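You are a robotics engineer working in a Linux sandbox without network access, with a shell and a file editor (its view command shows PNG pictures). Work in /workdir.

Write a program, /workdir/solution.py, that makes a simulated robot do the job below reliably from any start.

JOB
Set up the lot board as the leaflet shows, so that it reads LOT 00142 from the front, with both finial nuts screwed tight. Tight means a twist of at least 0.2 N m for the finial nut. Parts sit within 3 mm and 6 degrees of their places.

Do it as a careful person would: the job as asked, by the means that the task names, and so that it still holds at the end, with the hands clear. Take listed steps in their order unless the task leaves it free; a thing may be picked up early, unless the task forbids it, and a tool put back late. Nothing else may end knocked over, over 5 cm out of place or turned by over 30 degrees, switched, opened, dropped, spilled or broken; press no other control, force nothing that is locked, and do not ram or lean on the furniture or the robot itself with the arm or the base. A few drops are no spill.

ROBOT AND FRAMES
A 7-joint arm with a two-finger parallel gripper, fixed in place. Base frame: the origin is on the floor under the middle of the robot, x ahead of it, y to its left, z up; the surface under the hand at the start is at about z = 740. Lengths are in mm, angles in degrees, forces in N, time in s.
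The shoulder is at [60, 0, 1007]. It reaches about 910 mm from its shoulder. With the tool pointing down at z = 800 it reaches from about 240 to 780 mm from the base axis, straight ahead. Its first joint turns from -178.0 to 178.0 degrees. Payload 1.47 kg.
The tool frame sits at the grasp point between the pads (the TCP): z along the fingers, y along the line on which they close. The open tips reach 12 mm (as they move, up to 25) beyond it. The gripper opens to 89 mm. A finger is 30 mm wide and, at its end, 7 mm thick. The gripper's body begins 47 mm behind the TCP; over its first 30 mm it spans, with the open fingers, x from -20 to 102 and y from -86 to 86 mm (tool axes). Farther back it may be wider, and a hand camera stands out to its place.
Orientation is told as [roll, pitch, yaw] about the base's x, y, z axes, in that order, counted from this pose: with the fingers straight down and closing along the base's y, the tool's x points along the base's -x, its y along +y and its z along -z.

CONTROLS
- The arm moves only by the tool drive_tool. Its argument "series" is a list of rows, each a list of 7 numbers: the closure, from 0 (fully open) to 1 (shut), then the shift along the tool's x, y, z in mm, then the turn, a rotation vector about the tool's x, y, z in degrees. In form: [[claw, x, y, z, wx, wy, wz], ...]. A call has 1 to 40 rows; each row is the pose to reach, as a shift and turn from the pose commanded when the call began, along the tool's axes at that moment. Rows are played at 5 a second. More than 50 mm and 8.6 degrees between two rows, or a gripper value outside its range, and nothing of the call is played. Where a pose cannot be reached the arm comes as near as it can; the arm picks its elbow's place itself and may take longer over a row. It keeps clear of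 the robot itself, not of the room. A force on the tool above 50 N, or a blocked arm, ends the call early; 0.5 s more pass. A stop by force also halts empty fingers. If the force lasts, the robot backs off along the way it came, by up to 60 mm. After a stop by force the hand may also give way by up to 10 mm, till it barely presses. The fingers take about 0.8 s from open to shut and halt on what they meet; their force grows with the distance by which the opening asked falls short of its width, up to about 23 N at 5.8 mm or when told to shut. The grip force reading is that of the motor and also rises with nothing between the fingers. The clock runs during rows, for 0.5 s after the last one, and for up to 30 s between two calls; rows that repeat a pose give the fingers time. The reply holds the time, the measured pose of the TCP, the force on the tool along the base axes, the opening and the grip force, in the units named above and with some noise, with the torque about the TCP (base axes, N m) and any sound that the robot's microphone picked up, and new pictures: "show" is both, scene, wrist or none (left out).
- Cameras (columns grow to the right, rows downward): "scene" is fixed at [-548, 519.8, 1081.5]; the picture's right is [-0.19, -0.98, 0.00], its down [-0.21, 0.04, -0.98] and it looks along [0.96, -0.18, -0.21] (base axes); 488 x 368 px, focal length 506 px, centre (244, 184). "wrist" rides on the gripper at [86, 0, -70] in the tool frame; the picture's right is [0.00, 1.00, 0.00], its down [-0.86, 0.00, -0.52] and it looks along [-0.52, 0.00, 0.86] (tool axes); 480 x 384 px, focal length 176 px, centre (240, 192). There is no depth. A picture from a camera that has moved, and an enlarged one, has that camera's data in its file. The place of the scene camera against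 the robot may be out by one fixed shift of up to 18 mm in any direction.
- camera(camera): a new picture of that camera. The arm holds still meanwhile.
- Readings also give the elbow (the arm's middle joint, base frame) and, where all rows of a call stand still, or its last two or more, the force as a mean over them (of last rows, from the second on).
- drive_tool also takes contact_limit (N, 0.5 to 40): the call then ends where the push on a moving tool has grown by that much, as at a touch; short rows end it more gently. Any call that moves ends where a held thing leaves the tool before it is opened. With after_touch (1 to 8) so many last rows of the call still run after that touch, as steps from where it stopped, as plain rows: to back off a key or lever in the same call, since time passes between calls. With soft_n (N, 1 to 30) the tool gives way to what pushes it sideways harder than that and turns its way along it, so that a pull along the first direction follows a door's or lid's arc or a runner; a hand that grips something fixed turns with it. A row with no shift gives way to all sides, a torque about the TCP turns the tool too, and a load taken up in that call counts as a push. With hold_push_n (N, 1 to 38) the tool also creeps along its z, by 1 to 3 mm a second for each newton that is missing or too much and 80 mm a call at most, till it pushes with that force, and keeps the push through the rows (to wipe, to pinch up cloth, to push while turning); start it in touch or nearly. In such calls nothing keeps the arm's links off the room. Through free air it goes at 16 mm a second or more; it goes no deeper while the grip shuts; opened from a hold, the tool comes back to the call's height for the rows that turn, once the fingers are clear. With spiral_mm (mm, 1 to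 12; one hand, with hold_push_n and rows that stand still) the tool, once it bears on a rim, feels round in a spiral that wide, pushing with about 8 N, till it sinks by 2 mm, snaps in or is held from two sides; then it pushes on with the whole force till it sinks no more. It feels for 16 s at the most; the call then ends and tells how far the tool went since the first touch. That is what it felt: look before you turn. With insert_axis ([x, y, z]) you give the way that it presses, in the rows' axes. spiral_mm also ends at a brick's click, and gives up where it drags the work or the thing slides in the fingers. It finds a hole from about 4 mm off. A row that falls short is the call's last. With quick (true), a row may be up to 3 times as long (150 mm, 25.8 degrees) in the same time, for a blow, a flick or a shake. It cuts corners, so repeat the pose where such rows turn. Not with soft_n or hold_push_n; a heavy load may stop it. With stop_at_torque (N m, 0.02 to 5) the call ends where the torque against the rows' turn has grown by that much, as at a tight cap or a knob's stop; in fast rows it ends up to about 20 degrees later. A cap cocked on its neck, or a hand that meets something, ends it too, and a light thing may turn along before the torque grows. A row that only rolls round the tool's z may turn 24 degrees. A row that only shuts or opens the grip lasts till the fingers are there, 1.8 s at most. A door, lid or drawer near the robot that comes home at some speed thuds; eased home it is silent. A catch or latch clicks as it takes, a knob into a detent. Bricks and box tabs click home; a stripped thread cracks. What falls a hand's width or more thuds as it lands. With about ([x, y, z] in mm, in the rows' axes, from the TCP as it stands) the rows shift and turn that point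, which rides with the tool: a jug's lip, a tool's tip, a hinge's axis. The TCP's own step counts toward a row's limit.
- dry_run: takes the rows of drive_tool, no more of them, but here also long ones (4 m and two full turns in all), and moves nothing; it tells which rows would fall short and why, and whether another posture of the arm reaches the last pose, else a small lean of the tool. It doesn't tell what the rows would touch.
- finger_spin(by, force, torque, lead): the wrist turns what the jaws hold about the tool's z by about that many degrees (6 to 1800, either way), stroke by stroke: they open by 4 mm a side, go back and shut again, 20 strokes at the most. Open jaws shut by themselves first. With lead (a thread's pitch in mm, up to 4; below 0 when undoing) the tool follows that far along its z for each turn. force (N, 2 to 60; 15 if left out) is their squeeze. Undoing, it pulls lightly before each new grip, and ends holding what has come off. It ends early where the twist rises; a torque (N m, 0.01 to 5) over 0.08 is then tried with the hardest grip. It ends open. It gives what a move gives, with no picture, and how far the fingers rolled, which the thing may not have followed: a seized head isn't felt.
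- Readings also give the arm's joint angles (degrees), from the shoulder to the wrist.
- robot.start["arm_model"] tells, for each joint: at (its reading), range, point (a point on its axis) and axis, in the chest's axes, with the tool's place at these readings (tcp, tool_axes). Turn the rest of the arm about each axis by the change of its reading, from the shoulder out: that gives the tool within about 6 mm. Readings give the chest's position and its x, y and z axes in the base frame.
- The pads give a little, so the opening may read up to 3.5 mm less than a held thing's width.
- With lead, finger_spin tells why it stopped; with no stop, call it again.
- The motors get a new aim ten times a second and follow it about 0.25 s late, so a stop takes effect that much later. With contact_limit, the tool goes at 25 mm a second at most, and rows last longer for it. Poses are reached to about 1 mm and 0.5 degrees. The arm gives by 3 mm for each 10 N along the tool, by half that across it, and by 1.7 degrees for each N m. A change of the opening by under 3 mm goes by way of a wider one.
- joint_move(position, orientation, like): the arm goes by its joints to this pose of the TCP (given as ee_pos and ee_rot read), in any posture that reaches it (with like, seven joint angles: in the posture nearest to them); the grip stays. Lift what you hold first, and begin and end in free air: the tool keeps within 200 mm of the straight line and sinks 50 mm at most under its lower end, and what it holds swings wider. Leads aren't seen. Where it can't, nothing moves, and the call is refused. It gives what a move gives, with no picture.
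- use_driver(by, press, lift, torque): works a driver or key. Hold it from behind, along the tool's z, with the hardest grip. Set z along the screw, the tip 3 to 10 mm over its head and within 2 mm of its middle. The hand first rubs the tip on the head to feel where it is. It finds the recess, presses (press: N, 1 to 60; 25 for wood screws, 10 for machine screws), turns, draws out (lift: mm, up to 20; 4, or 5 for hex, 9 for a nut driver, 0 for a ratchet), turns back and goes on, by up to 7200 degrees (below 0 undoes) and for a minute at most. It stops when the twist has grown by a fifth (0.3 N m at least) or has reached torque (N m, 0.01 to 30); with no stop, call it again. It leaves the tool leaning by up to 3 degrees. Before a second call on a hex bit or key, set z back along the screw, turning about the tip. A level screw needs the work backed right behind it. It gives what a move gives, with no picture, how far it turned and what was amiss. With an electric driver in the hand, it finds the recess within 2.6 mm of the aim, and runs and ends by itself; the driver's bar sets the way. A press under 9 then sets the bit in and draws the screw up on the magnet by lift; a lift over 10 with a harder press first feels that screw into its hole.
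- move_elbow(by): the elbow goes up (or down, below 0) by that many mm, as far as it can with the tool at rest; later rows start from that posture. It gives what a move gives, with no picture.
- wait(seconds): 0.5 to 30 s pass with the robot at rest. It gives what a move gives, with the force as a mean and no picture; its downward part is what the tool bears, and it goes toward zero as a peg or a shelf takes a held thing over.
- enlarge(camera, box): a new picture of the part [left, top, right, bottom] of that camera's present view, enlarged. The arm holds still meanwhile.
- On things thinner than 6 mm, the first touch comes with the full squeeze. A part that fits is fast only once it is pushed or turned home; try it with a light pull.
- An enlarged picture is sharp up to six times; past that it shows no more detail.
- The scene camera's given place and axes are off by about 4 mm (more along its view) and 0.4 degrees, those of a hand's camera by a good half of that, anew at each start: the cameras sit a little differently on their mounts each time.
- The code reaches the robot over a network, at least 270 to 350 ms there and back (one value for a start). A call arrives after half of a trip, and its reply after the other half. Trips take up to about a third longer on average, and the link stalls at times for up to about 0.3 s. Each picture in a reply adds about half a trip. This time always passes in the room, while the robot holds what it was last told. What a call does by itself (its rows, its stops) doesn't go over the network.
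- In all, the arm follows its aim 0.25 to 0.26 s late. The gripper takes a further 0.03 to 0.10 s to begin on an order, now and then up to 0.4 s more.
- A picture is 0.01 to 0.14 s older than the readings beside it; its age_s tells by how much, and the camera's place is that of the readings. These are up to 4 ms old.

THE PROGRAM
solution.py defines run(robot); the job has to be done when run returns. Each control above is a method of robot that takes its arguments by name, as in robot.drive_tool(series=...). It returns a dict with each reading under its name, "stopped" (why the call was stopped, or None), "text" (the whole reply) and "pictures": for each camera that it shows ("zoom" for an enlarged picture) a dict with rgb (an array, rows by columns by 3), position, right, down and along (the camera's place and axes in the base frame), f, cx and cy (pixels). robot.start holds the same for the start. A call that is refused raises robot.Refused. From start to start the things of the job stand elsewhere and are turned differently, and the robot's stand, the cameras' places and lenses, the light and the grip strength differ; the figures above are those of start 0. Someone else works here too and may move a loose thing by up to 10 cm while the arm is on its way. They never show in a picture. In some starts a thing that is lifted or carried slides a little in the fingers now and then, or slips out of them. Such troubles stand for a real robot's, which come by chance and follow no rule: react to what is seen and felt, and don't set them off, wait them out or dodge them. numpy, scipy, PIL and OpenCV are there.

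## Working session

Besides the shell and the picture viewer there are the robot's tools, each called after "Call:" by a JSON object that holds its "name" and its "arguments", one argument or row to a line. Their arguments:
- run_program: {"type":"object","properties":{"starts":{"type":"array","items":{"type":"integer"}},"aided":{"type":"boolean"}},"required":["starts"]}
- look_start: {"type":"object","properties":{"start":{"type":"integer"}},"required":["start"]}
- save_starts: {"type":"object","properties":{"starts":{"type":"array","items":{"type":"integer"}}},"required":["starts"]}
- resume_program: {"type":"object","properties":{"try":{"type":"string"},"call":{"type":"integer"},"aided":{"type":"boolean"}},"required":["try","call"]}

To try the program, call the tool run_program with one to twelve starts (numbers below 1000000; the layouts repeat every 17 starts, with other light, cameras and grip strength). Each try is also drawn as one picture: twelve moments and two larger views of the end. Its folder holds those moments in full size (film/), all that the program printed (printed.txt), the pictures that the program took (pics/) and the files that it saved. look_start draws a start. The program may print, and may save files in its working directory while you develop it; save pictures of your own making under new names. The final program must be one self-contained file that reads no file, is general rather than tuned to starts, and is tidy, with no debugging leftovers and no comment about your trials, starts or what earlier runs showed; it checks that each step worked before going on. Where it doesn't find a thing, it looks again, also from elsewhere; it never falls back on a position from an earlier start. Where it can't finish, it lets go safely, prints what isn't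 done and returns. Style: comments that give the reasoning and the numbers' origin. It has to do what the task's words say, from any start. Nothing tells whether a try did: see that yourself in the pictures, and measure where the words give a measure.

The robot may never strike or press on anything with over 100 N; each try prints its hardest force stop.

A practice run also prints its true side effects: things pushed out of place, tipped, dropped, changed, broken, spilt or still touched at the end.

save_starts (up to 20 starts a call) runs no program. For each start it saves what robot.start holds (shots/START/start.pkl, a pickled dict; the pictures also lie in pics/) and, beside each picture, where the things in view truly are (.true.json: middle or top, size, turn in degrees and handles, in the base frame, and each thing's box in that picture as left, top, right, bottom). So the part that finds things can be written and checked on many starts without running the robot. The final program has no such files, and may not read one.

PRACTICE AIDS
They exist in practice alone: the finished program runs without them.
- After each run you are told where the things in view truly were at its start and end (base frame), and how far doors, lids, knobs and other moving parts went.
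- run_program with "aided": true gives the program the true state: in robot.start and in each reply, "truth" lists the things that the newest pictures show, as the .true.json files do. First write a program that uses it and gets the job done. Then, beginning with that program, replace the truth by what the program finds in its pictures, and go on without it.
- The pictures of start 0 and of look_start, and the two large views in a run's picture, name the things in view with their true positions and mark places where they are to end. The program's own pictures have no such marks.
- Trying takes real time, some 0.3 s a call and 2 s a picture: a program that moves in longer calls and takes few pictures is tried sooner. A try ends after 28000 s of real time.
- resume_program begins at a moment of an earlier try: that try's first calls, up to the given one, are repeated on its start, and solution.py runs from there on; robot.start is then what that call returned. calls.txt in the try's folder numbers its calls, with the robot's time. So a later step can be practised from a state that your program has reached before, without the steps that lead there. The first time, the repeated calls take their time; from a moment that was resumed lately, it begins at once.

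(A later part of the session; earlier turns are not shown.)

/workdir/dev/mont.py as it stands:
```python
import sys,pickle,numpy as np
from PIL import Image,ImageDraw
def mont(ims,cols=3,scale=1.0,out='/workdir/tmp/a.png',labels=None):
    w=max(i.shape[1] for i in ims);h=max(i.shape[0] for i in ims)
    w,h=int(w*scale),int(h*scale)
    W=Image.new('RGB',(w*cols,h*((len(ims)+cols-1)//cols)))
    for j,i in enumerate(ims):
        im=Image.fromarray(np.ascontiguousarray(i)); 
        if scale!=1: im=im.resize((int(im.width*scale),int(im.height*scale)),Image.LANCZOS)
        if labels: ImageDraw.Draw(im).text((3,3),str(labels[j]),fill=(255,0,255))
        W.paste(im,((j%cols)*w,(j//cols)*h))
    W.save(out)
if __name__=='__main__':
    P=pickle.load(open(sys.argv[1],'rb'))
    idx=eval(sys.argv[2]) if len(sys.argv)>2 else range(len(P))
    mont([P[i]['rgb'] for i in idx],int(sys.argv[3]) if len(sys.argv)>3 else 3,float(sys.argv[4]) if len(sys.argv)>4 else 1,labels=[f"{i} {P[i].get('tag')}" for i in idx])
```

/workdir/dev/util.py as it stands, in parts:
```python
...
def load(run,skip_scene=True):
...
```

```bash
cd /workdir; sed -n 480,976p dev/p3_job.py
```

```text
        """Carries the load over its spot on the frame, measuring frame and load on the way."""
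        arm = self.arm
        # The bar would hide the frame, so it first stops a little short of it.
        near = np.sign(apply(inv(self.frame), (*SHOULDER, 0))[1])
        aside = shift(y=45 * near if arm.load.shape is BAR else 0)
        self.travel(self.frame @ aside @ spot @ inv(arm.load.in_hand))
        if not self.check_frame(area, slack):
            self.find_frame_again()
            raise Trouble("the frame wasn't where it had been seen")
        if arm.load.shape is not TILE:
            self.measure_held()
        note('  true', true_off(arm, arm.T @ arm.load.in_hand, arm.load))
        self.travel(self.frame @ spot @ inv(arm.load.in_hand))

    def height_over(self, place):
        return (self.arm.T @ self.arm.load.in_hand)[2, 3] - place[2, 3]

    def lower(self, place, top, keys, to=-6.0):
        """Lowers the load onto its place, which it first meets at the height top.

        keys are the points of the load that must be in line. Returns the height left.
        """
        arm = self.arm
        goal = place @ inv(arm.load.in_hand)
        touched = arm.line(raised(goal, top + 14), 10, contact_limit=5)     # if so, it hangs lower
        above = at_height(goal, arm.T[2, 3] + 6) if touched else raised(goal, top + 12)
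        arm.settle(above, apply(arm.load.in_hand, keys), 0.4)
        note('  aim', touched, (apply(arm.T @ arm.load.in_hand, keys) - apply(place, keys))[:, :2])
        arm.ease(raised(goal, to))
        note('  lowered', self.height_over(place), (apply(arm.T @ arm.load.in_hand, keys) - apply(place, keys))[:, :2], arm.reply['wrist_force'], arm.reply['ft_torque'])
        return self.height_over(place)

    def release(self, opening):
        self.arm.load = None
        self.arm.open_to(opening)
        self.arm.free_line(raised(self.arm.T, 40), 10)

    def put_back(self):
        """Sets the load down where it was picked up."""
        part = self.arm.load
        self.travel(part.T @ inv(part.in_hand))
        self.lower(part.T, HOLDER_TOP, [(0, 0, 0)])
        self.release(self.arm.held_at + 16)

    def press_home(self, top):
        """Presses lightly on a part's top with the shut fingers; returns how far it stands too high."""
        arm = self.arm
        touch = hand(top[:3, 3] + [0, 0, tip_reach(0)], yaw_of(arm.T))
        if np.linalg.norm((touch - arm.T)[:2, 3]) > 40:
            touch = min((touch @ pose(yaw=turn) for turn in range(0, 360, 30)),
                        key=lambda T: self.strain(T, 0, ["frame"]))
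            self.travel(touch)
        arm.open_to(0)
        if not arm.line(raised(touch, 12), 10, contact_limit=5):
            arm.line(raised(touch, -6), 2, contact_limit=5)
        height = apply(arm.T, (0, 0, tip_reach(0)))[2] - top[2, 3]
        note('  pressed', height, arm.reply['wrist_force'])
        arm.free_line(raised(arm.T, 20))
        return height

    # ------------------------------------------------------------ fallen and moved parts
    def screened(self, view, part):
        """The view without the things that hide the part or could be taken for it."""
        view.screens += [(T, [low_high]) for T, low_high in self.obstacles([part]) if low_high[1, 2] > 27]
        return view

    def hunt(self, part):
        """Looks for a tile or a nut from above: where it was last, then all over the table."""
        middle, tried = polar(self.frame)[1], []
        grid = [from_polar(r, middle + turn, TABLE) for r in (330, 600) for turn in (-45, -15, 15, 45)]
        area = TILE_W * TILE_H if part.shape is TILE else NUT_D * NUT_H
        for spot in [part.T[:3, 3], *sorted(grid, key=lambda spot: np.linalg.norm(spot - part.T[:3, 3]))]:
            self.look_down(np.linspace(spot, from_polar(420, middle, TABLE), 8)[:4], [spot], height=400)
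            view = self.screened(self.arm.look(), part)
            patches = [patch for patch in find_patches(view, part.material, view.eye(), 300, 2)
                       if 0.15 < 4 * len(patch) / area < 2]
            note('  patches', *[np.r_[patch.mean(0)[:2], 4 * len(patch)].round() for patch in patches])
            for near in [patch.mean(0) for patch in patches[:3]]:
                if sum(np.linalg.norm(near - other) < 30 for other in tried) < 2:
                    tried.append(near)
                    if self.examine(part, near):
                        return
        raise Trouble(f"the {part.name} isn't to be seen")

    def examine(self, part, near):
        """Sees a point from three sides; tells whether the part lies there, and finds how."""
        views, round_it = [], near + [pose(yaw=yaw)[:3, 0] * 110 for yaw in range(0, 360, 30)]
        for _ in range(3):
            self.look_down([spot for spot in round_it
                            if all(np.linalg.norm((spot - view.eye())[:2]) > 135 for view in views)], [near])
            views.append(self.screened(self.arm.look([near], 75), part))
        T, support = fit_loose(views, part.shape, part.material, near)
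        colour = share(views, apply(T, CORES[part.shape][::50]), part.material)
        note('  examine', part.name, apply(T, part.bounds.mean(0)), T[2, :3], support, colour, 'true', true_off(self.arm, T, part))
        if support < 0.55 or colour < 0.4:
            return False
        if part.shape is NUT:       # it is round, so its x may as well be level
            T = T @ pose(yaw=np.degrees(np.arctan2(T[2, 0], -T[2, 1])))
        part.T = rested(T, part.shape)
        return True

    def read_face(self, tile):
        """Turns the tile's pose to match its digit. Face down, which end is its top stays a guess."""
        for T in sorted((tile.T, tile.T @ ABOUT_TURN), key=lambda T: polar(T @ shift(y=-100))[0]):
            if T[2, 1] > 0.4:       # this face is underneath
                continue
            points = apply(T, corners(tile.bounds))
            self.look_down(apply(T, lattice([0, -40, 40], [-140, -100], [TILE_H / 2])), points)
            view = self.arm.look(points, 8)
            seen = inv(T) @ fit([view], TILE, T, (0, 2), (2, 1))[0]
            inks = [stroke_ink(view, T @ seen @ turn, tile.material) for turn in (np.eye(4), END_OVER_END)]
            note('  face', np.array(inks), six_of(seen)[:3])
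            if max(inks) > INKED:
                tile.T = T if inks[0] > inks[1] else T @ END_OVER_END
                return
            tile.T = T @ ABOUT_TURN

    def free_spots(self):
        """A few places on the table that have bare table round them."""
        self.look_down([from_polar(400, polar(self.frame)[1], TABLE)], height=420)
        view = self.arm.look()
        plan = Plan([view], view.eye(), 330)
        bare = np.pad(cv2.medianBlur(np.uint8(plan.maps(0, "table")[0] > 0.3), 3), 1)
        room = CELL * cv2.distanceTransform(bare, cv2.DIST_L2, 5)[1:-1, 1:-1].ravel()
        # A tile that topples reaches 72 mm; the arm is most at ease some 450 mm out.
        score = np.minimum(room, 75) - abs(np.linalg.norm(plan.cells[:, :2] - SHOULDER, axis=1) - 450) / 8
        spots = []
        for _ in range(5):
            spots.append(plan.cells[score.argmax()])
            note('  spot', spots[-1], room[score.argmax()])
            score[np.linalg.norm(plan.cells - spots[-1], axis=1) < 40] = -np.inf
        return spots

    def tip(self, part):
        """Takes a lying part by its sides and sets it down on a free spot.

        Where the hand has room to lean, it leans over by a right angle, which stands the part
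        up. Otherwise it lays the part flat, for a better grip next time.
        """
        arm, plans = self.arm, []
        for goal, width, area in side_grips(part):
            if self.clearance(apply(goal, hand_hull(width + 16)), [part]) < 1:
                continue
            strain = self.strain(goal, width + 16, [part], 15) + 300 / area + 100 * self.was_blocked(goal)
            for cost, rest in RESTS[part.shape]:
                end = shift(z=TABLE) @ rest @ inv(part.T) @ goal
                drop = max(0, TABLE + 1 - fingertips(end, width)[:, 2].min())
                if drop < (4 if part.shape is NUT else 1) and over_table(raised(end, drop), width + 16):
                    plans.append((strain + cost + drop + 10 * (goal[2, 2] + end[2, 2]),
                                  goal, width, rest, raised(end, drop)))
        if not plans:
            raise GiveUp(f"the {part.name} has fallen where it can't be gripped")
        cost, goal, width, rest, end = min(plans, key=lambda plan: plan[0])
        end = min((pose((*spot[:2], 0), yaw) @ end for spot in self.free_spots() for yaw in range(0, 360, 20)),
                  key=lambda T: self.strain(T, width + 16, [part], 40) + (wrist_roll(T) / 60) ** 2)
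        note('  tip', cost, width, 'leans', np.degrees(np.arccos(-0.9999 * np.array([goal[2, 2], end[2, 2]]))), 'rest', rest[2, :3], 'roll', wrist_roll(goal), wrist_roll(end), 'end', tell(end), self.strain(end, width + 16, [part], 40))
        try:
            self.approach(part, goal, width)
        except Trouble:
            self.blocked.append(goal)
            raise
        self.grasp(part, goal, width)
        note('  joints', arm.reply['joint angles'], 'true', true_off(arm, arm.T @ part.in_hand, part))
        self.travel(end)
        if not arm.line(raised(end, 8), 10, contact_limit=4):
            arm.settle(raised(end, 6))
            arm.line(raised(end, -3), 1, contact_limit=2.5)
        note('  joints', arm.reply['joint angles'], six_of(inv(end) @ arm.T), arm.opening)
        part.T = arm.T @ part.in_hand
        self.release(width + 16)

    def stands_at(self, part, T):
        self.look_down([T[:3, 3]])
        was, part.T = part.T, T
        if not self.stands_near(part):
            part.T = was
        return part.T is not was

    def recover(self, part, seats):
        """Finds a tile or a nut that has fallen or been moved, and leaves it standing.

        seats are poses into which it may have fallen.
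        """
        for _ in range(6):
            self.arm.open_to(FULL_OPENING)
            if not any(self.stands_at(part, T) for T in seats if np.linalg.norm((T - part.T)[:2, 3]) < 40):
                self.hunt(part)
            if part.shape is TILE:
                self.read_face(part)
            if part.T[2, 2] > 0.999:
                part.lost = False
                return
            self.tip(part)
        raise Trouble(f"the {part.name} won't stand")

    # ------------------------------------------------------------ tiles
    def find_tile(self, digit):
        """Looks at the holders from the side until one shows the digit's tile and its face."""
        if self.holders_lost:
            self.find_holders_again()
        order = sorted(range(len(self.holders)), key=lambda k: digit not in dict(self.holders[k][2]))
        for k in order:
            T, places, tiles = self.holders[k]
            near = np.sign(apply(inv(T), (*SHOULDER, 0))[1])
            for side in (130 * near, 90 * near, -90 * near):
                self.look_down(apply(T, lattice([-40, 0, 40], [side], [0])),
                               apply(T, lattice(np.linspace(-0.5, 0.5, 9) * holder_length(places), [0], [0, 78])))
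                view = self.arm.look(apply(T, corners(box(holder_length(places) / 2, 25, (0, 78)))), 12)
                T, support, tiles = fit_holder([view], T, places, [x for _, x in tiles])
                note(' holder', tell(T), support, [(d, int(x)) for d, x in tiles])
                if support < 0.4:
                    self.holders_lost = True
                    raise Trouble("a tile holder isn't where it was")
                self.holders[k] = T, places, tiles
                if digit not in dict(tiles):
                    break
                x = dict(tiles)[digit]
                facing = tile_facing(view, T @ shift(x, 0, HOLDER_FLOOR))
                if facing is not None:
                    tiles.remove((digit, x))
                    return tile_part(digit, facing)
        return None

    def find_holders_again(self):
        for k, (T, places, _) in enumerate(self.holders):
            def finder(plan):
                plan.take(self.frame, 165, 48)
                return next((h for h in find_holders(plan) if h[1] == places), None)
            self.holders[k] = self.search("tile holder", T, finder)
        self.holders_lost = False

    def seat(self, slot):
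        return self.frame @ shift(slot_x(slot), 0, SLOT_FLOOR)

    def fetch_tile(self, slot):
        """Takes the slot's tile from its holder or from where it has got to, unless it is in the slot."""
        digit = NUMBER[slot]
        self.arm.open_to(FULL_OPENING)
        if self.tile and self.tile.lost and self.tile.in_hand is None:      # gone before it was gripped
            self.tile, self.holders_lost = None, True
        if self.tile is None:
            self.tile = self.find_tile(digit)
        if self.tile is None:
            self.holders_lost = True
            self.tile = self.find_tile(digit) or missing(tile_part(digit, self.frame))
        tile = self.tile
        if tile.lost:
            grooves = [T @ shift(apply(inv(T), tile.T[:3, 3])[0], 0, HOLDER_FLOOR) for T, _, _ in self.holders]
            self.recover(tile, [self.seat(k) for k in range(5) if k not in self.filled] + grooves)
        if not same_place(tile.T, self.seat(slot)):
            self.pick(tile, self.choose_grip(tile, self.seat(slot)))

    def insert_tile(self, slot):
        arm, x, depth = self.arm, slot_x(slot), SLOT_MOUTH - SLOT_FLOOR
        self.carry(shift(x, 0, SLOT_FLOOR), box((x - 60, x + 60), 48, (15, 72)))
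        # The fingertips stop 4 mm over the mouth, and the slot guides the tile the rest of the way.
        tips = fingertips(inv(arm.load.in_hand), TILE_T)[:, 2].min()
        # The mouth leaves 2.5 mm each way; along the slot the tile's place in the pads is least sure.
        for along in (0, 2, -2, 4, -4):
            place = self.seat(slot) @ shift(along)
            if self.lower(place, depth, [(-20, 0, 0), (20, 0, 0)], depth + 4 - tips) < depth - 10:
                self.tile.T = self.seat(slot)
                return self.release(TILE_T + 12)
            arm.free_line(raised(arm.T, 15), 10)
        self.put_back()         # it may have turned in the pads
        self.lose(self.tile, "doesn't go into its slot")

    def set_tile(self, slot):
        if not self.arm.load:
            self.fetch_tile(slot)
        if self.arm.load:
            self.insert_tile(slot)
        height = self.press_home(self.seat(slot) @ shift(z=TILE_H))
        if height < -2:
            self.lose(self.tile, "isn't in its slot")
        if height > 2:
            self.tile.T = raised(self.seat(slot), max(height, 4))
            raise Trouble(f"the {self.tile.name} sticks in its slot")
        self.filled.add(slot)
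        self.tile = None

    def read_board(self):
        """Reads the number from the front, and sets a tile again if it doesn't show its digit."""
        points = apply(self.frame, corners(box(125, 3, (SLOT_FLOOR, POST_TOP))))
        self.look_down(apply(self.frame, lattice([0, -40, 40], [-130, -100], [0])), points)
        view = self.arm.look(points, 8)
        for slot, digit in enumerate(NUMBER):
            ink = max(stroke_ink(view, self.seat(slot) @ shift(z=z), digit) for z in (-3, 0, 3))
            note('  reads', digit, ink)
            if ink < INKED:
                self.filled.discard(slot)
                self.tile = missing(tile_part(digit, self.seat(slot)))
                self.tile.in_hand = np.eye(4)
                self.persist(self.set_tile, slot)

    # ------------------------------------------------------------ header bar
    def plan_without_board(self, plan):
        plan.take(self.frame, 165, 48)
        for T, places, _ in self.holders:
            plan.take(T, holder_length(places) / 2, 25)
        return plan

    def fetch_bar(self, spot):
        self.arm.open_to(FULL_OPENING)
        if self.bar.lost:
            self.bar = bar_part(self.search("header bar", self.bar.T, lambda plan: find_bar(self.plan_without_board(plan))))
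        bar = self.bar
        for side in sorted((-120, 120), key=lambda y: abs(polar(bar.T @ shift(y=y))[0] - 400)):
            self.look_down(apply(bar.T, [(0, side, 0)]), apply(bar.T, lattice(np.arange(-160, 161, 40), [0], [14])))
            if not self.stands_near(bar):
                self.lose(bar, "isn't where it was")
            facing = bar_facing(self.arm.look(apply(bar.T, corners(box(78, 11, (0, 28)))), 5), bar.T)
            if facing is not None:
                break
        else:
            raise Trouble("the header bar's LOT plate doesn't show")
        bar.T = facing
        grip = self.choose_grip(bar, self.frame @ spot)
        studs = [self.sight_stud(x, yaw_of(self.frame @ grip)) for x in (-STUD_X, STUD_X)]
        note('  studs', np.linalg.norm(studs[0] - studs[1]), six_of(inv(self.frame) @ between(*studs))[[0, 1, 5]])
        self.frame = between(*studs)
        self.pick(bar, grip)

    def start_bar(self, spot):
        """Brings both holes 6 mm over the studs; tells whether that worked.

        An end that rests on its stud gives a torque of 0.3 N m at that depth. Any deeper, it
        would tilt the bar in the pads till the other end jams.
        """
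        arm, top = self.arm, STUD_TOP - POST_TOP
        studs = lattice([-STUD_X, STUD_X], [0], [0])
        held_up = np.ones(2)
        for along, across in ((0, 0), (0, 2), (0, -2), (2, 0), (-2, 0)):    # the chamfers catch 1.5 mm
            aim = between(*apply(self.frame, studs + lattice([along], across * held_up, [0])))
            height = self.lower(aim @ spot, top, studs, top - 6)
            tilting = arm.reply["ft_torque"] @ self.frame[:3, 1]
            note('  borne', tilting)
            if height < top - 4 and abs(tilting) < 0.15:
                return True
            if abs(tilting) > 0.15 and (along, across) == (0, 0):
                held_up = np.array([tilting > 0, tilting < 0])
            arm.free_line(raised(arm.T, 14), 10)
        return False

    def mount_bar(self, spot):
        arm = self.arm
        self.carry(spot, box(70, 48, (15, 72)), 8.0)
        if not self.start_bar(spot):
            self.put_back()         # it may have tilted in the pads, which the table puts right
            raise Trouble("the header bar doesn't go over the studs")
        arm.ease(raised(arm.T, -6 - self.height_over(self.frame @ spot)))
        note('  lowered', self.height_over(self.frame @ spot))
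        self.release(BAR_T + 16)
        self.bar.T = self.frame @ spot

    def set_bar(self):
        spot = shift(z=POST_TOP)
        if self.bar.lost and gap(at_height(self.bar.T, TABLE), self.frame) < 15:    # it may be on the studs
            self.bar.lost = not self.stands_at(self.bar, self.frame @ spot)
        if not self.arm.load and (self.bar.lost or not same_place(self.bar.T, self.frame @ spot)):
            self.fetch_bar(spot)
        if self.arm.load:
            self.mount_bar(spot)
        top = self.frame @ spot @ shift(z=BAR_H)
        height = self.press_home(top)
        if height > 2:          # pressing on each end frees a bar that sticks askew
            height = [self.press_home(top @ shift(x)) for x in (-115, 115, 0)][-1]
        if height < -2:
            self.lose(self.bar, "isn't on the studs")
        if height > 2:
            raise Trouble("the header bar sticks on the studs")
        self.bar, self.bar_on = None, True

    # ------------------------------------------------------------ nuts
    def fetch_nut(self, x, spot):
        """Takes a nut, unless it has fallen onto its stud."""
        nut, seat = self.nut, self.frame @ spot @ shift(z=THREAD)
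        self.arm.open_to(FULL_OPENING)
        if nut.lost:
            self.recover(nut, [seat])
        if gap(nut.T, seat) < 3:
            return
        stud = self.sight_stud(x, yaw_of(self.frame @ spot))
        self.frame = shift(*stud - apply(self.frame, (x, 0, STUD_TOP))) @ self.frame
        grip = self.choose_grip(nut)
        turn = pose(yaw=yaw_of(grip))
        nut.T = nut.T @ turn
        self.pick(nut, inv(turn) @ grip)

    def start_nut(self, x, spot):
        """Sets the nut over the stud's tip, where its thread begins."""
        arm, nut, top = self.arm, self.nut, STUD_TOP - POST_TOP - BAR_H
        self.carry(spot, box((x - 50, x + 50), 50, (0, POST_TOP)), 6.0)
        if arm.opening < arm.held_at - 2:
            self.put_back()
            self.lose(nut, "has slid till it hangs by its ball")
        place = self.frame @ spot
        # On the stud's chamfer the nut stands 2 mm under the stud's top, on the thread 5.7 mm.
        if self.lower(place, top, [(0, 0, 0)]) > top - 4:
            self.measure_held()     # it may only have slid again
        if self.height_over(place) > top - 4:
            arm.drive([arm.T] * 3, hold_push_n=8, spiral_mm=3, insert_axis=(-arm.T[2, :3]).tolist())
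            note('  spiral', self.height_over(place), arm.reply['wrist_force'], arm.reply['stopped'])
            if self.height_over(place) > top - 4:
                arm.free_line(raised(arm.T, 15), 5)
                self.put_back()
                self.lose(nut, "doesn't go over its stud")
            arm.drive([arm.T] * 6, soft_n=1)        # sheds the side load that the search leaves
            note('  eased', self.height_over(place), arm.reply['wrist_force'])
        # Where the nut now is, the stud is.
        self.frame = shift(*(arm.T @ nut.in_hand - place)[:2, 3]) @ self.frame
        nut.T, arm.load = self.frame @ spot @ shift(z=THREAD), None
        arm.open_to(NUT_D + 8)

    def spin_nut(self, seat, height, by):
        """Turns the nut that stands so high over its seat; tells whether the twist rose to TWIST."""
        arm, turns = self.arm, by / 360
        # The hand follows the thread down, but must never get so low that the
        # fingertips rub on the bar, since that would feel like a tight nut.
        arm.free_line(hand(seat[:3, 3] + [0, 0, NUT_GRIP + max(height, turns * PITCH)], yaw_of(arm.T)), 5)
        reply = arm.ask(self.robot.finger_spin, by=by, force=15, torque=TWIST, lead=PITCH if by > 0 else -PITCH)
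        arm.claw = 1 - arm.opening / FULL_OPENING
        note('  spin', [l for l in reply['text'].split('\n') if not re.match('time_s|ee_|wrist_f|grip|finger_f|elbow|chest|joint', l)], tell(arm.T), arm.opening, reply['time_s'])
        return "torque asked for" in reply["text"]

    def tighten_nut(self, seat):
        arm, height = self.arm, THREAD
        if gap(arm.T, seat) > 50:
            arm.open_to(NUT_D + 8)
            self.travel(min((hand(seat[:3, 3], yaw_of(seat) + turn) for turn in range(0, 360, 30)),
                            key=lambda T: self.strain(raised(T, NUT_GRIP), NUT_D, ["frame", self.nut])))
        for _ in range(3):
            # Three times two turns take up the thread; the rest is for finding its start.
            tight = any(self.spin_nut(seat, height - 2 * k * PITCH, 720) for k in range(6))
            self.release(NUT_D + 16)
            height = self.press_home(seat @ shift(z=NUT_H))
            if tight and abs(height) < 2:
                return
            if height < -2:
                self.lose(self.nut, "has come off its stud")
            arm.open_to(NUT_D + 8)
            if tight:       # stiff while still high: it has started askew, so back it off
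                self.spin_nut(seat, height, -360)
        raise GiveUp("a finial nut doesn't screw down")

    def set_nut(self, x):
        # The nut is round, so the hand may arrive at any yaw: along the bar, camera inwards.
        spot = pose((x, 0, POST_TOP + BAR_H), 180 * (x < 0))
        self.nut = self.nut or min(self.nuts, key=lambda nut: gap(nut.T, self.frame @ spot) + 1000 * nut.lost)
        if not self.arm.load:
            self.fetch_nut(x, spot)
        if self.arm.load:
            self.start_nut(x, spot)
        self.tighten_nut(self.frame @ spot)
        self.nuts.remove(self.nut)
        self.nut = None

    # ------------------------------------------------------------ the whole
    def persist(self, step, *args):
        """Does a step, with more tries after a trouble."""
        for _ in range(8):
            try:
                if self.arm.load and self.arm.load.lost:        # still held by its sides
                    self.put_back()
                return step(*args)
            except Trouble as why:
                print(f"Trying again: {why}.")
                note('TROUBLE', why, tell(self.arm.T), self.arm.reply['time_s'])
        raise GiveUp("the step has failed eight times")

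    def stand_clear(self):
        """Sets down what the hand holds, and takes it away from the things."""
        arm = self.arm
        if arm.load:
            with suppress(Trouble):
                self.put_back()
        with suppress(Trouble):
            if arm.load:        # no way back, so onto whatever is below
                arm.line(at_height(arm.T, TABLE), 10, contact_limit=4)
                self.release(arm.held_at + 16)
            self.survey_view(polar(arm.T if self.frame is None else self.frame)[1])


def run(robot):
    job = Job(robot)
    steps = [("finding the things", job.survey), ("measuring the frame", job.calibrate),
             *[(f"tile {digit} in slot {slot + 1}", job.set_tile, slot) for slot, digit in enumerate(NUMBER)],
             ("reading the number", job.read_board), ("the header bar", job.set_bar),
             ("the left finial nut", job.set_nut, -STUD_X), ("the right finial nut", job.set_nut, STUD_X)]
    try:
        while steps:
            job.persist(*steps[0][1:])
            steps.pop(0)
        print(f"Done: the board reads LOT {NUMBER}, and both finial nuts are tight.")
    except GiveUp as why:
        print(f"Stopped: {why}. Not done: {', '.join(step[0] for step in steps)}.")
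    job.stand_clear()
```

```bash
cd /workdir; cat dev/util.py; cat dev/rep.py; cat dev/t37.py; ls runs/028_start66 runs/028_start66/film; python3 dev/rep.py 028_start66 'FORCED|TROUBLE|survey|holders|examine|tip' | cut -c1-220 | head -70
```

```text
import glob,json,os,pickle,numpy as np
from PIL import Image
from mont import mont
def load(run,skip_scene=True):
    out=[]
    d=(glob.glob(f'/workdir/runs/{run}') or glob.glob(f'/workdir/runs/{run}*'))[0]
    for f in sorted(glob.glob(d+'/pics/*.png'),key=lambda f:int(os.path.basename(f).split('_')[0])):
        if skip_scene and 'scene' in f: continue
        c=json.load(open(f[:-4]+'.json'))
        for k in ('position','right','down','along'): c[k]=np.array(c[k],float)
        c['rgb']=np.array(Image.open(f).convert('RGB')); c['tag']=os.path.basename(f)[:-4]
        out.append(c)
    return out
import cv2
from scipy.spatial.transform import Rotation as Rot
def Rz(a): return Rot.from_euler('z',a,degrees=True).as_matrix()
def proj(c,P):
    d=np.asarray(P,float)-c['position']; z=d@c['along']
    return np.stack([c['cx']+c['f']*(d@c['right'])/z,c['cy']+c['f']*(d@c['down'])/z],-1)
def ortho(c,o,ax,ay,xr,yr,s,grid=10):
    xs=np.arange(xr[0],xr[1],1/s); ys=np.arange(yr[1],yr[0],-1/s)
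    P=o+xs[None,:,None]*ax+ys[:,None,None]*ay
    uv=proj(c,P).astype(np.float32)-0.5
    im=cv2.remap(c['rgb'],uv[...,0],uv[...,1],cv2.INTER_CUBIC)
    im=(255*(im/255.)**0.7).astype(np.uint8)
    for x in range(int(np.ceil(xr[0]/grid))*grid,int(xr[1]),grid):
        u=int((x-xr[0])*s); im[::6,u]=(0,255,255); cv2.putText(im,str(x),(u+1,10),0,0.35,(0,255,0))
    for y in range(int(np.ceil(yr[0]/grid))*grid,int(yr[1]),grid):
        v=min(int((yr[1]-y)*s),im.shape[0]-1); im[v,::6]=(0,255,255); cv2.putText(im,str(y),(1,v-1),0,0.35,(0,255,0))
    return im
def truth(start):
    T={}
    for c in ('scene','wrist'):
        for t in json.load(open(f'/workdir/shots/{start%17}/pics/000_{c}.true.json'))['things']:
            T[(t['name'],tuple(t['centre']))]=t
    out={}
    for t in T.values(): out.setdefault(t['name'].replace('number ','').replace(' tile','').replace('lot board ','').replace('finial ','').replace(' bar',''),[]).append((np.array(t['centre']),t['yaw']))
    return out
SURV=[(s,f'008_start{s}/') for s in (0,1,2)]+[(s,f'009_start{s}/') for s in (20,21,22,23,24,25,26,27,28,30,32,33)]
def views_of(S,pics,optics=None,opening=89):
    optics=optics or S.Optics()
    MOUNT=np.eye(4); MOUNT[:3]=np.c_[[0,1,0],[-.8563,0,-.5166],[-.5166,0,.8563],[86,0,-70]]
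    V=[]
    for c in pics:
        v=S.View(c,np.eye(4),opening,optics); v=S.View(c,v.given@np.linalg.inv(MOUNT),opening,optics); v.rgb=c['rgb']; V.append(v)
    return V
def draw(S,v,items):
    im=(255*(v.rgb/255.)**.8).astype(np.uint8)
    for shape,T in items:
        P,_=shape.outline(S.apply(S.inv(T),v.eye())); W=S.apply(T,P); W=W[v.shows(W)]
        for u,w in v.project(W)[0]: im[int(w),int(u)]=(0,255,255); im[int(w)-1,int(u)]=(0,0,255)
    return im
def run_views(S,run):
    """all zoom views of a run with the dumped tool poses"""
    d=glob.glob(f'/workdir/runs/{run}*')[0]
    D=pickle.load(open(glob.glob(d+'/**/dump.pkl',recursive=True)[0],'rb'))
    P=[c for c in load(os.path.basename(d)) if 'zoom' in c['tag']]
    o=S.Optics(); o.mount=D[-1]['mount'].copy(); o.tint=D[-1]['tint']
    V=[]
    for c,e in zip(P,D):
        v=S.View(c,e['tool'],e['opening'],o); v.rgb=c['rgb']; v.tag=c['tag']; v.e=e; V.append(v)
    return V
def recal(S,run):
    V=run_views(S,run); s=int(run.split('start')[1].strip('/')); T=truth(s); F=S.pose((*T['frame'][0][0][:2],740),T['frame'][0][1])
    n=[i for i,v in enumerate(V) if abs(v.tool[2,3]-1170)>3 and abs(v.tool[2,3]-1200)>3][0]
    V[0].optics.mount=np.zeros(6)
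    F,sup=S.fit(V[n:n+8],S.frame_shape(),F,reaches=(6,5,4,3,2,1.5,1),calibrate=True)
    return V,F,T,n+8
import sys,glob,re,os
run=sys.argv[1]; pat=sys.argv[2] if len(sys.argv)>2 else '.'
for d in sorted(glob.glob(f'/workdir/runs/{run}*')):
    print('==',d.split('/')[-1])
    L=(open(d+'/log.txt').read().split('\n') if os.path.exists(d+'/log.txt') else [])+open(d+'/printed.txt').read().split('\n')
    for l in L:
        if re.search(pat,l): print(l.replace(', ',',').replace('.0,',',').replace('.0]',']')[:200])
import sys; sys.path.insert(0,'/workdir'); sys.path.insert(0,'/workdir/dev')
import solution as S, numpy as np
from util import *
ims=[];lab=[]
for run,near in (('028_start66',(330,390)),('028_start62',(470,366))):
    V=run_views(S,run)
    sel=[(i,v) for i,v in enumerate(V) if i>len(V)*.6 and 300<v.f<800 and abs(v.eye()[2]-1043)<5 and np.linalg.norm(v.eye()[:2]-near)<170][-3:]
    for i,v in sel: ims.append(v.rgb); lab.append(f'{run} {i}')
mont(ims,3,labels=lab)
runs/028_start66:
calls.txt
dump.pkl
film
film.png
log.txt
pics
printed.txt
solution.py

runs/028_start66/film:
00_0s.png
01_62s.png
02_117s.png
03_178s.png
04_250s.png
05_362s.png
06_562s.png
07_773s.png
08_955s.png
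09_1118s.png
10_1384s.png
11_1548s.png
== 028_start66
survey 3 frame [442.94,328.59,740,-35.57] bar [336.15,209.59,740,118.1] nuts [448.21,30.89,740,-0] [139.21,321.89,740,-0] leaflet [574.21,402.89,740,-57]
holders ([663,50,740,143],4,[('0',-87),('9',-32),('2',22),('1',84)]) ([181,483,740,152],3,[('7',-56),('0',1),('4',56)])
FORCED tile 0 17 24 [388.15,374.35,915.7,-35.9]
TROUBLE forced drop [387.9,374.2,968,-35.9] 101.8
  examine tile 0 [217.23,87.71,779.82] [0.28,0.44,-0.86] 0.14 0.44 true [-336.45,-75,-150.1,-51.85]
  examine tile 0 [466.73,376.5,755.36] [0.02,0.93,0.36] 0.77 0.83 true [0.52,0.5,0.45,-2.65]
  tip 231.24 40.0 leans [15.05,6.29] rest [-0,-1,0] roll 169.12 -12.36 end [380.36,505.68,766.24,-110] 0.29
  examine tile 0 [386.77,522,742.6] [0,1,-0.03] 0.68 0.85 true [0.38,0.36,-1.21,-172.92]
  tip 22.13 40.0 leans [0.81,0.81] rest [-0,-1,0] roll -11.47 -130.07 end [471.1,149.05,764.95,-30] 29.86
  examine tile 0 [404.08,-86.1,834.03] [0.04,0.8,-0.6] 0.11 0.57 true [-133.92,-189.74,-110.39,115.95]
  examine tile 0 [487.42,141.15,744.24] [-0.03,1,-0.02] 0.74 0.88 true [1.74,-1.19,0.66,121.38]
  tip 23.44 40.0 leans [0.81,0.81] rest [-0,-1,0] roll -129.52 -11.64 end [391.89,538.72,764.95,-110] 0.13
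  examine tile 0 [386.33,523.16,743.02] [0.04,1,-0.01] 0.78 0.85 true [0.25,-0.04,-0.26,-106.75]
  tip 22.13 40.0 leans [0.81,0.81] rest [-0,-1,0] roll -11.37 -129.74 end [470.92,151.68,764.95,-30] 23.67
  examine tile 0 [402.57,-83.03,835.99] [0.03,0.82,-0.57] 0.12 0.59 true [-123.46,-191.53,-121.08,113.37]
  examine tile 0 [487.74,143.47,741.96] [-0,1,-0.01] 0.87 0.89 true [1.14,1.04,-0.98,157.43]
  tip 23.44 40.0 leans [0.81,0.81] rest [-0,-1,0] roll -129.56 -11.61 end [391.59,538.79,764.95,-110] 0.13
  examine tile 0 [385.34,521.2,743] [-0.01,1,0.01] 0.8 0.86 true [0.1,-0.01,1.25,-151.57]
  tip 22.13 40.0 leans [0.81,0.81] rest [-0,-1,0] roll -11.38 147.26 end [473.84,128.58,764.95,50] 25.06
TROUBLE the tile 0 won't stand [472.7,128.3,804.1,50.3] 601.4
  examine tile 0 [434.38,-94.02,790.28] [0.35,0.94,-0.02] 0.07 0.52 true [197.64,-126.99,-76.74,167.41]
  examine tile 0 [485.97,144.05,743.1] [-0.03,1,-0] 0.72 0.85 true [-0.7,-0.12,-0.79,-89.48]
  tip 22.36 40.0 leans [0.81,0.81] rest [-0,-1,0] roll -32.07 39.89 end [186.69,346.07,764.95,-150] 20.91
  examine tile 0 [266.41,48.73,757.34] [0.6,0.79,-0.16] 0.1 0.19 true [-249.59,149.05,-111.74,-106.42]
  examine tile 0 [197.75,353.75,743.48] [0.03,1,0.01] 0.73 0.86 true [-1.16,-0.43,-1.53,111.37]
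  tip 22.43 40.0 leans [0.81,0.81] rest [-0,-1,0] roll 38.9 88.44 end [484.84,141.69,764.95,110] 13.73
  examine tile 0 [415.91,-47.33,857.13] [-0.36,0.43,0.83] 0.06 0.59 true [208.28,63.61,-80.36,167.87]
  examine tile 0 [484.95,144.38,742.69] [0.02,1,-0.01] 0.91 0.87 true [-1.36,0.34,0.97,59.02]
  tip 0.05 40.0 leans [30.01,60] rest [0,0,1] roll 89.58 90.68 end [361.37,536.56,769.87,150] 7.87
  examine tile 0 [414.95,507.58,742.23] [-0,1,-0.01] 0.8 0.9 true [-1.84,0.76,-0.05,-16.48]
  tip -1.1 40.0 leans [30.01,60] rest [0,0,1] roll 85.24 -110.41 end [472.01,146.61,769.87,-50] 207.12
  examine tile 0 [143.16,240.28,776] [0,0,1] 0.0 0.25 true [85.84,214.72,6,-28]
  examine tile 0 [454.78,166.63,775.92] [0.01,-0.04,1] 0.56 0.42 true [0.11,2.03,0.16,-179.82]
FORCED tile 0 4 10 [359.89,388.23,914.6,-34.5]
TROUBLE forced drop [360.5,387.7,967.9,-34.5] 1084.7
  examine tile 0 [54.26,305.2,732.39] [0.03,1,0.02] 0.29 0.24 true [-195.27,53.98,91.01,47.41]
  examine tile 0 [205.65,98.65,780.91] [-0.05,0.45,-0.89] 0.09 0.45 true [-324.19,-11.27,-8.56,-101.68]
  examine tile 0 [319.51,350.05,740.91] [-0.01,1,-0.06] 0.12 0.16 true [-35,56.44,-42.34,-135.74]
  examine tile 0 [74.28,295.87,737.47] [0.22,0.98,-0] 0.2 0.24 true [-174.14,85.18,111.83,16.73]
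  examine tile 0 [349.44,425.98,776] [0,0,1] 0.0 0.0 true [9.56,-41.98,24,-36]
  examine tile 0 [254.48,453.84,778.29] [0.01,-0.21,0.98] 0.28 0.11 true [-7.23,-3.04,21.6,-0.31]
  examine tile 0 [253.41,-61.76,759.02] [0.71,0.7,0.05] 0.14 0.33 true [-162.09,175.46,291.48,81.09]
  examine tile 0 [318.48,-29.12,811.41] [0.19,0.92,0.34] 0.25 0.38 true [65.49,63.07,-290.91,-12.68]
  examine tile 0 [389.79,-27.97,839.84] [-0.04,-0.51,0.86] 0.2 0.36 true [-231.86,79.29,-31.11,96.83]
  examine tile 0 [209.99,57.94,556.23] [-0.16,-0.53,0.83] 0.21 0.28 true [-389.13,-139.61,130.48,80.57]
  examine tile 0 [420,333.65,744.68] [0.02,0.99,-0.12] 0.23 0.35 true [-8.07,45.62,-84.68,110.47]
  examine tile 0 [256.24,21.48,761.99] [0.05,0.59,-0.81] 0.03 0.38 true [-336.94,-35.54,-71.99,-59.89]
  examine tile 0 [234.48,471.69,783.6] [-0.32,0.02,0.95] 0.23 0.46 true [4.28,-16.13,0.17,5.56]
  examine tile 0 [239.27,4,796.21] [-0.04,0.79,0.61] 0.14 0.49 true [-102.02,200.39,-289.79,56.69]
  examine tile 0 [283.91,454.76,743.1] [-0.07,1,-0.04] 0.23 0.13 true [-19.79,54.48,-33.38,31.23]
TROUBLE the arm fell short of a pose [-13.8,226.4,951.5,160.64] 1346.2
  examine tile 0 [218.22,125.93,745.27] [-0.15,0.99,-0.02] 0.14 0.29 true [-184.83,32.95,232.73,-126.41]
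  examine tile 0 [54.72,262.58,748.68] [-0,0.95,0.3] 0.14 0.46 true [-252.4,45.72,-34.82,68.74]
  examine tile 0 [345.29,388.08,745.12] [-0.03,0.98,-0.19] 0.17 0.27 true [7.19,56.26,0.22,100.08]
  examine tile 0 [348.53,426.02,776] [0,0,1] 0.0 0.0 true [10.47,-42.02,24,-36]
  examine tile 0 [612.34,304.05,774.01] [0.45,0.88,0.13] 0.17 0.16 true [-116.99,45.56,162.21,-145.14]
TROUBLE the arm fell short of a pose [-16.7,272.1,949.2,-172.3] 1444.4
  examine tile 0 [246.31,127.63,820.47] [0.35,0.72,0.6] 0.13 0.57 true [-267.56,41.2,74.54,61.01]
TROUBLE the arm fell short of a pose [-13,255.5,950.5,172.51] 1476.1
TROUBLE the arm fell short of a pose [-44.9,313,949.2,-174.61] 1492.8
TROUBLE the arm fell short of a pose [-45.1,311.8,950.3,-174.61] 1509.2
TROUBLE the arm fell short of a pose [-45.9,313.1,951,-174.87] 1526.0
TROUBLE the arm fell short of a pose [-46.6,312.8,949.8,-174.53] 1542.8
```

```bash
cd /workdir; python3 dev/rep.py 028_start62 'FORCED|TROUBLE|survey|holders|  tip|joints|SHORT|spot' | cut -c1-230 | head -70; python3 dev/rep.py 028_start66 '  tip.*rest .0,0,1|joints' | tail -12
```

```text
== 028_start62
survey 3 frame [371.61,459.57,740,-51.14] bar [284.74,363.24,740,124.44] nuts [381.11,167.32,740,-0] [153.11,383.32,740,-0] leaflet [522.11,536.32,740,-30]
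holders ([596,221,740,140],4,[('0',-83),('9',-29),('2',27),('1',83)]) ([97,659,740,151],3,[('7',-56),('0',0),('4',56)])
FORCED tile 0 12 21 [393.34,496.92,916,-48.8]
TROUBLE forced drop [392.5,497.6,968,-48.8] 98.6
  spot [102.8,470.42,740] 75.6
  spot [210.8,344.42,740] 62.32
  spot [141.8,455.42,740] 54.0
  spot [126.8,506.42,740] 58.18
  spot [63.8,479.42,740] 52.13
  tip 110.77 40.0 leans [15.71,1.12] rest [0,1,0] roll -11.66 -0.44 end [63.8,492.04,765.07,-90] 0.0
  joints [46.5,54.3,-7.1,61.6,7.2,80.2,-15.8] true [1.84,-26.62,-9.28,17.51]
  joints [80.4,22.6,9,124.4,-6.1,32.6,3.6] [0.01,0.6,-3.33,0.1,0.03,-0.2] 40.1
  spot [473.76,176.97,740] 80.36
  spot [473.76,134.97,740] 75.5
  spot [452.76,212.97,740] 73.13
  spot [470.76,92.97,740] 64.73
  spot [137.76,455.97,740] 57.0
  tip -2.11 40.0 leans [30.01,60] rest [0,0,1] roll -0.82 -54.76 end [464.78,110.29,799.88,-110] 0.61
  joints [82,43.2,10.7,82.7,-7,84.9,3.7] true [0.51,-28.9,1.09,-90.49]
  joints [97.3,-49.9,-105.8,148.7,51,16.2,-137.1] [-0.14,0.19,0.91,0.08,-0.1,0.3] 40.1
  spot [109.27,468.17,740] 73.79
  spot [211.27,342.17,740] 62.35
  spot [145.27,450.17,740] 51.0
  spot [127.27,507.17,740] 55.77
  spot [241.27,306.17,740] 58.15
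  tip -1.53 40.0 leans [30.01,60] rest [0,0,1] roll -53.39 54.85 end [104.52,494.03,805.88,-150] 0.61
  joints [52.2,25.8,-27.6,116.7,-10.3,62.5,-39] true [-1.06,30.35,1.45,-74.08]
  joints [68,27.9,38.5,131.4,-97.5,71.1,148.4] [0.04,-1.32,0.03,0.13,0,0.1] 40.0
FORCED tile 0 3 12 [230.73,592.81,915.4,-40.1]
TROUBLE forced drop [231.1,592.5,968.5,-40.1] 456.0
  spot [102.67,469.76,740] 75.6
  spot [210.67,343.76,740] 62.35
  spot [141.67,454.76,740] 54.0
  spot [126.67,505.76,740] 58.18
  spot [237.67,310.76,740] 58.73
  tip 54.31 72.0 leans [15.03,5.2] rest [0,1,0] roll 79.98 -75.69 end [106.64,468.32,760.53,-20] 1.01
  joints [60.2,53.1,20.4,69.8,-1.9,63,76.8] true [3.88,-29.3,-0.42,88.17]
  joints [47.3,27.2,38.6,125.3,-35.4,39.7,-48.1] [-0.51,-0.43,-2.03,0,-0.16,-0] 72.1
  spot [211.37,342.57,740] 62.35
  spot [238.37,309.57,740] 58.15
  spot [430.37,261.57,740] 46.77
  spot [160.37,444.57,740] 44.95
  spot [265.37,276.57,740] 54.53
  tip 9.07 40.0 leans [45.01,45.01] rest [0,0,1] roll 15.01 -112.66 end [240.16,281.02,786.79,-10] 125.63
  joints [-40.7,-28.6,134.4,158.4,6.1,-38.3,28.7] true [-2.14,-29.4,-0.33,-89.74]
SHORT time_s: 577.7
joints allow a turn about the tool's z of: [360,0]
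TROUBLE the arm fell short of a pose [190.7,370.3,954.3,-57.6] 577.7
  spot [479.51,162.89,740] 76.7
  spot [461.51,204.89,740] 74.95
  spot [467.51,123.89,740] 75.5
  spot [443.51,243.89,740] 60.54
  spot [470.51,81.89,740] 58.15
  tip -1.96 40.0 leans [30.01,60] rest [0,0,1] roll 14.21 -56.02 end [458.52,99.21,781.88,-110] 3.63
  joints [70,37.8,14.7,92.9,-2.2,79.5,14.7] true [0.1,-30.3,0.63,-0.3]
  joints [96.3,-53.1,-109.2,149,45.7,15.4,-136.9] [-0.41,0.14,0.04,0.09,0.1,0.35] 40.0
  spot [458.94,208.1,740] 74.31
  spot [443.94,247.1,740] 58.73
  spot [209.94,343.1,740] 62.35
  spot [236.94,313.1,740] 56.93
  spot [467.94,169.1,740] 44.39
  tip -19.27 6.0 leans [8.62,0.81] rest [0,0,1] roll 36.02 22.52 end [467.93,169.1,790.63,180] 0.25
  joints [22.8,8.4,-3.7,132.6,-8.3,44.5,44.9] true [0.5,-9.74,-28.77,-0.4]
  joints [23.9,12.3,-1.4,134.8,1.2,32.9,21.6] [-0.63,0.4,0.53,0.3,-0.16,0.2] 6.0
FORCED tile 1 5 10 [390.93,445.95,913.4,-50.1]
TROUBLE forced drop [390.6,446.2,966,129.9] 913.2
TROUBLE the tile 1 isn't to be seen [-64.4,538.7,1047.8,-164.86] 973.9
TROUBLE the tile 1 isn't to be seen [-63.5,538.7,1047.5,-165] 1022.8
TROUBLE the tile 1 isn't to be seen [-57.6,523.7,1046.1,-149.64] 1081.5
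  joints [13.1,16.6,5.1,133.7,-2.5,29.6,90] [-0.4,0.21,-2.55,0.2,-0.2,-0.1] 40.0
  joints [14.9,17.3,-6.8,126.7,41.4,51.1,47.6] true [0.94,30.4,2.26,90.13]
  joints [77.6,60.8,2.4,70,-57.5,84,134.6] [-0.44,0.15,0.79,0.59,-0.2,-0.05] 40.2
  joints [40.6,45.9,7.7,81.4,26.2,63.3,61.8] true [0.34,29.3,-0.02,-89.41]
  joints [8.1,43.9,-11.5,100,46.2,90.8,-157.5] [1.64,-0.17,-2.6,0.17,0.1,-0.1] 39.8
joints allow a turn about the tool's z of: [0,-120]
joints allow a turn about the tool's z of: [0,-200]
joints allow a turn about the tool's z of: [0,-130]
joints allow a turn about the tool's z of: [10,-310]
joints allow a turn about the tool's z of: [0,-310]
joints allow a turn about the tool's z of: [10,-310]
joints allow a turn about the tool's z of: [0,-310]
```

```bash
cd /workdir; grep -n -A14 'SHORT' runs/028_start66/log.txt | cut -c1-330 | sed -n '1,16p;60,95p'; grep -n 'stand up' runs/028_start66/log.txt | tail -4
```

```text
224:SHORT time_s: 1346.2
225-ee_pos: [-13.8, 226.4, 951.5]
226-ee_rot: [0.2, 17.8, 160.7]
227-wrist_force: [0.0, 0.0, -0.8]
228-ft_torque: [-0.02, 0.0, 0.0]
229-gripper_width: 88.8
230-finger_force: 0.0
231-joint angles: [165.8, -45.8, -37.7, 147.7, -31.5, 90.6, 165.8]
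232-elbow: [243.0, -14.0, 1242.5]
233-out of reach, approached as far as the arm can: row 11 (row 11: the arm would meet the robot's body; short by 8.0 mm and 2.0 degrees)
234-joints allow a turn about the tool's z of: [0.0, -120.0]
235-chest position: [-0.1, 0.0, 1006.9]
236-chest axes: [[1.0, 0.0, 0.0], [0.0, 1.0, 0.0], [0.0, 0.0, 1.0]] [-25.18, 206.77, 950.0, 165.0] 281.0
237-TROUBLE the arm fell short of a pose [-13.8, 226.4, 951.5, 160.64] 1346.2
238-  measure tile 0 [353.05, 389.77, 746.0, 152.1] 0.81 0.0 [6.76, 0.26, 0.0] true [-7.96, 2.31, 18.0, 171.9]
--
298-chest position: [-0.2, 0.1, 1006.9]
299-chest axes: [[1.0, 0.0, 0.0001], [0.0, 1.0, -0.0001], [-0.0001, 0.0001, 1.0]] [-60.04, 205.49, 950.0, -165.0] 269.54
300-TROUBLE the arm fell short of a pose [-44.9, 313.0, 949.2, -174.61] 1492.8
301-  measure tile 0 [352.63, 389.59, 746.0, 152.1] 0.82 0.0 [7.04, 0.62, 0.0] true [-8.24, 1.96, 18.0, 171.9]
--
303:SHORT time_s: 1509.2
304-ee_pos: [-45.1, 311.8, 950.3]
305-ee_rot: [-0.3, 18.1, -174.7]
306-wrist_force: [-0.2, 0.1, 0.2]
307-ft_torque: [-0.05, -0.01, -0.01]
308-gripper_width: 88.8
309-finger_force: 0.0
310-joint angles: [149.5, -23.8, -27.0, 140.0, -27.6, 73.0, 130.9]
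311-elbow: [136.9, -18.5, 1292.5]
312-out of reach, approached as far as the arm can: row 3 (row 3: the arm would meet the robot's body; short by 6.0 mm and 1.0 degrees)
313-joints allow a turn about the tool's z of: [0.0, -310.0]
314-chest position: [-0.1, 0.0, 1006.9]
315-chest axes: [[1.0, 0.0, 0.0], [0.0, 1.0, 0.0], [0.0, 0.0, 1.0]] [-60.28, 205.67, 950.0, -165.0] 269.76
316-TROUBLE the arm fell short of a pose [-45.1, 311.8, 950.3, -174.61] 1509.2
317-  measure tile 0 [353.09, 389.79, 746.0, 152.1] 0.88 0.0 [6.73, 0.22, 0.0] true [-7.93, 2.36, 18.0, 171.9]
--
319:SHORT time_s: 1526.0
320-ee_pos: [-45.9, 313.1, 951.0]
321-ee_rot: [-0.1, 17.8, -174.9]
322-wrist_force: [0.6, 0.5, -0.3]
323-ft_torque: [0.01, 0.01, -0.01]
324-gripper_width: 88.8
325-finger_force: 0.0
326-joint angles: [149.5, -23.5, -27.2, 139.5, -27.2, 73.0, 130.7]
327-elbow: [135.9, -18.9, 1296.8]
328-out of reach, approached as far as the arm can: row 3 (row 3: the arm would meet the robot's body; short by 8.0 mm and 1.0 degrees)
329-joints allow a turn about the tool's z of: [10.0, -310.0]
330-chest position: [-0.1, 0.0, 1006.9]
331-chest axes: [[1.0, 0.0, 0.0], [0.0, 1.0, -0.0001], [0.0, 0.0001, 1.0]] [-60.37, 205.14, 950.0, -165.0] 269.57
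332-TROUBLE the arm fell short of a pose [-45.9, 313.1, 951.0, -174.87] 1526.0
333-  measure tile 0 [353.15, 389.78, 746.0, 152.1] 0.87 0.0 [6.68, 0.2, 0.0] true [-7.88, 2.37, 18.0, 171.9]
211:stand up [0.9, 17.7, 76.0, 112.4, -33.3, 76.8, 134.3] 454.79
220:stand up [-58.5, -36.0, 116.5, 72.3, 16.7, 99.4, 121.9] 588.96
240:stand up [118.7, -28.6, -58.6, 131.7, -35.3, 82.4, 151.9] 369.02
267:stand up [133.7, 14.0, -71.5, 115.2, -5.6, 61.5, 95.4] 451.37
```

```bash
cd /workdir; python3 -c "
import pickle
s=pickle.load(open('shots/0/start.pkl','rb'))
import pprint; pprint.pprint(s['arm_model'],width=160)"
```

```text
{'at': [82.42, 62.74, -117.08, 121.1, 52.76, 96.32, 132.44],
 'axis': [[0.0, 0.0, 1.0],
          [-0.9913, 0.1319, 0.0],
          [0.1172, 0.8811, 0.4581],
          [0.5051, 0.3442, -0.7914],
          [0.6717, -0.7327, 0.11],
          [0.7371, 0.6757, -0.0003],
          [-0.0003, -0.0001, -1.0]],
 'point': [[60.0, 0.0, 0.0], [60.0, 0.0, 0.0], [94.3, 258.2, 134.2], [139.2, 241.2, 155.5], [411.3, 35.7, 239.7], [411.3, 35.7, 239.7], [462.6, -20.3, 142.7]],
 'range': [[-175.0, 175.0], [-116.0, 118.0], [-175.0, 175.0], [-3.0, 181.0], [-175.0, 175.0], [-95.0, 178.0], [-175.0, 175.0]],
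 'slides': [False, False, False, False, False, False, False],
 'tcp': [462.6, -20.3, -7.1],
 'tool_axes': [[-1.0, -0.0012, 0.0003], [-0.0012, 1.0, -0.0001], [-0.0003, -0.0001, -1.0]]}
```

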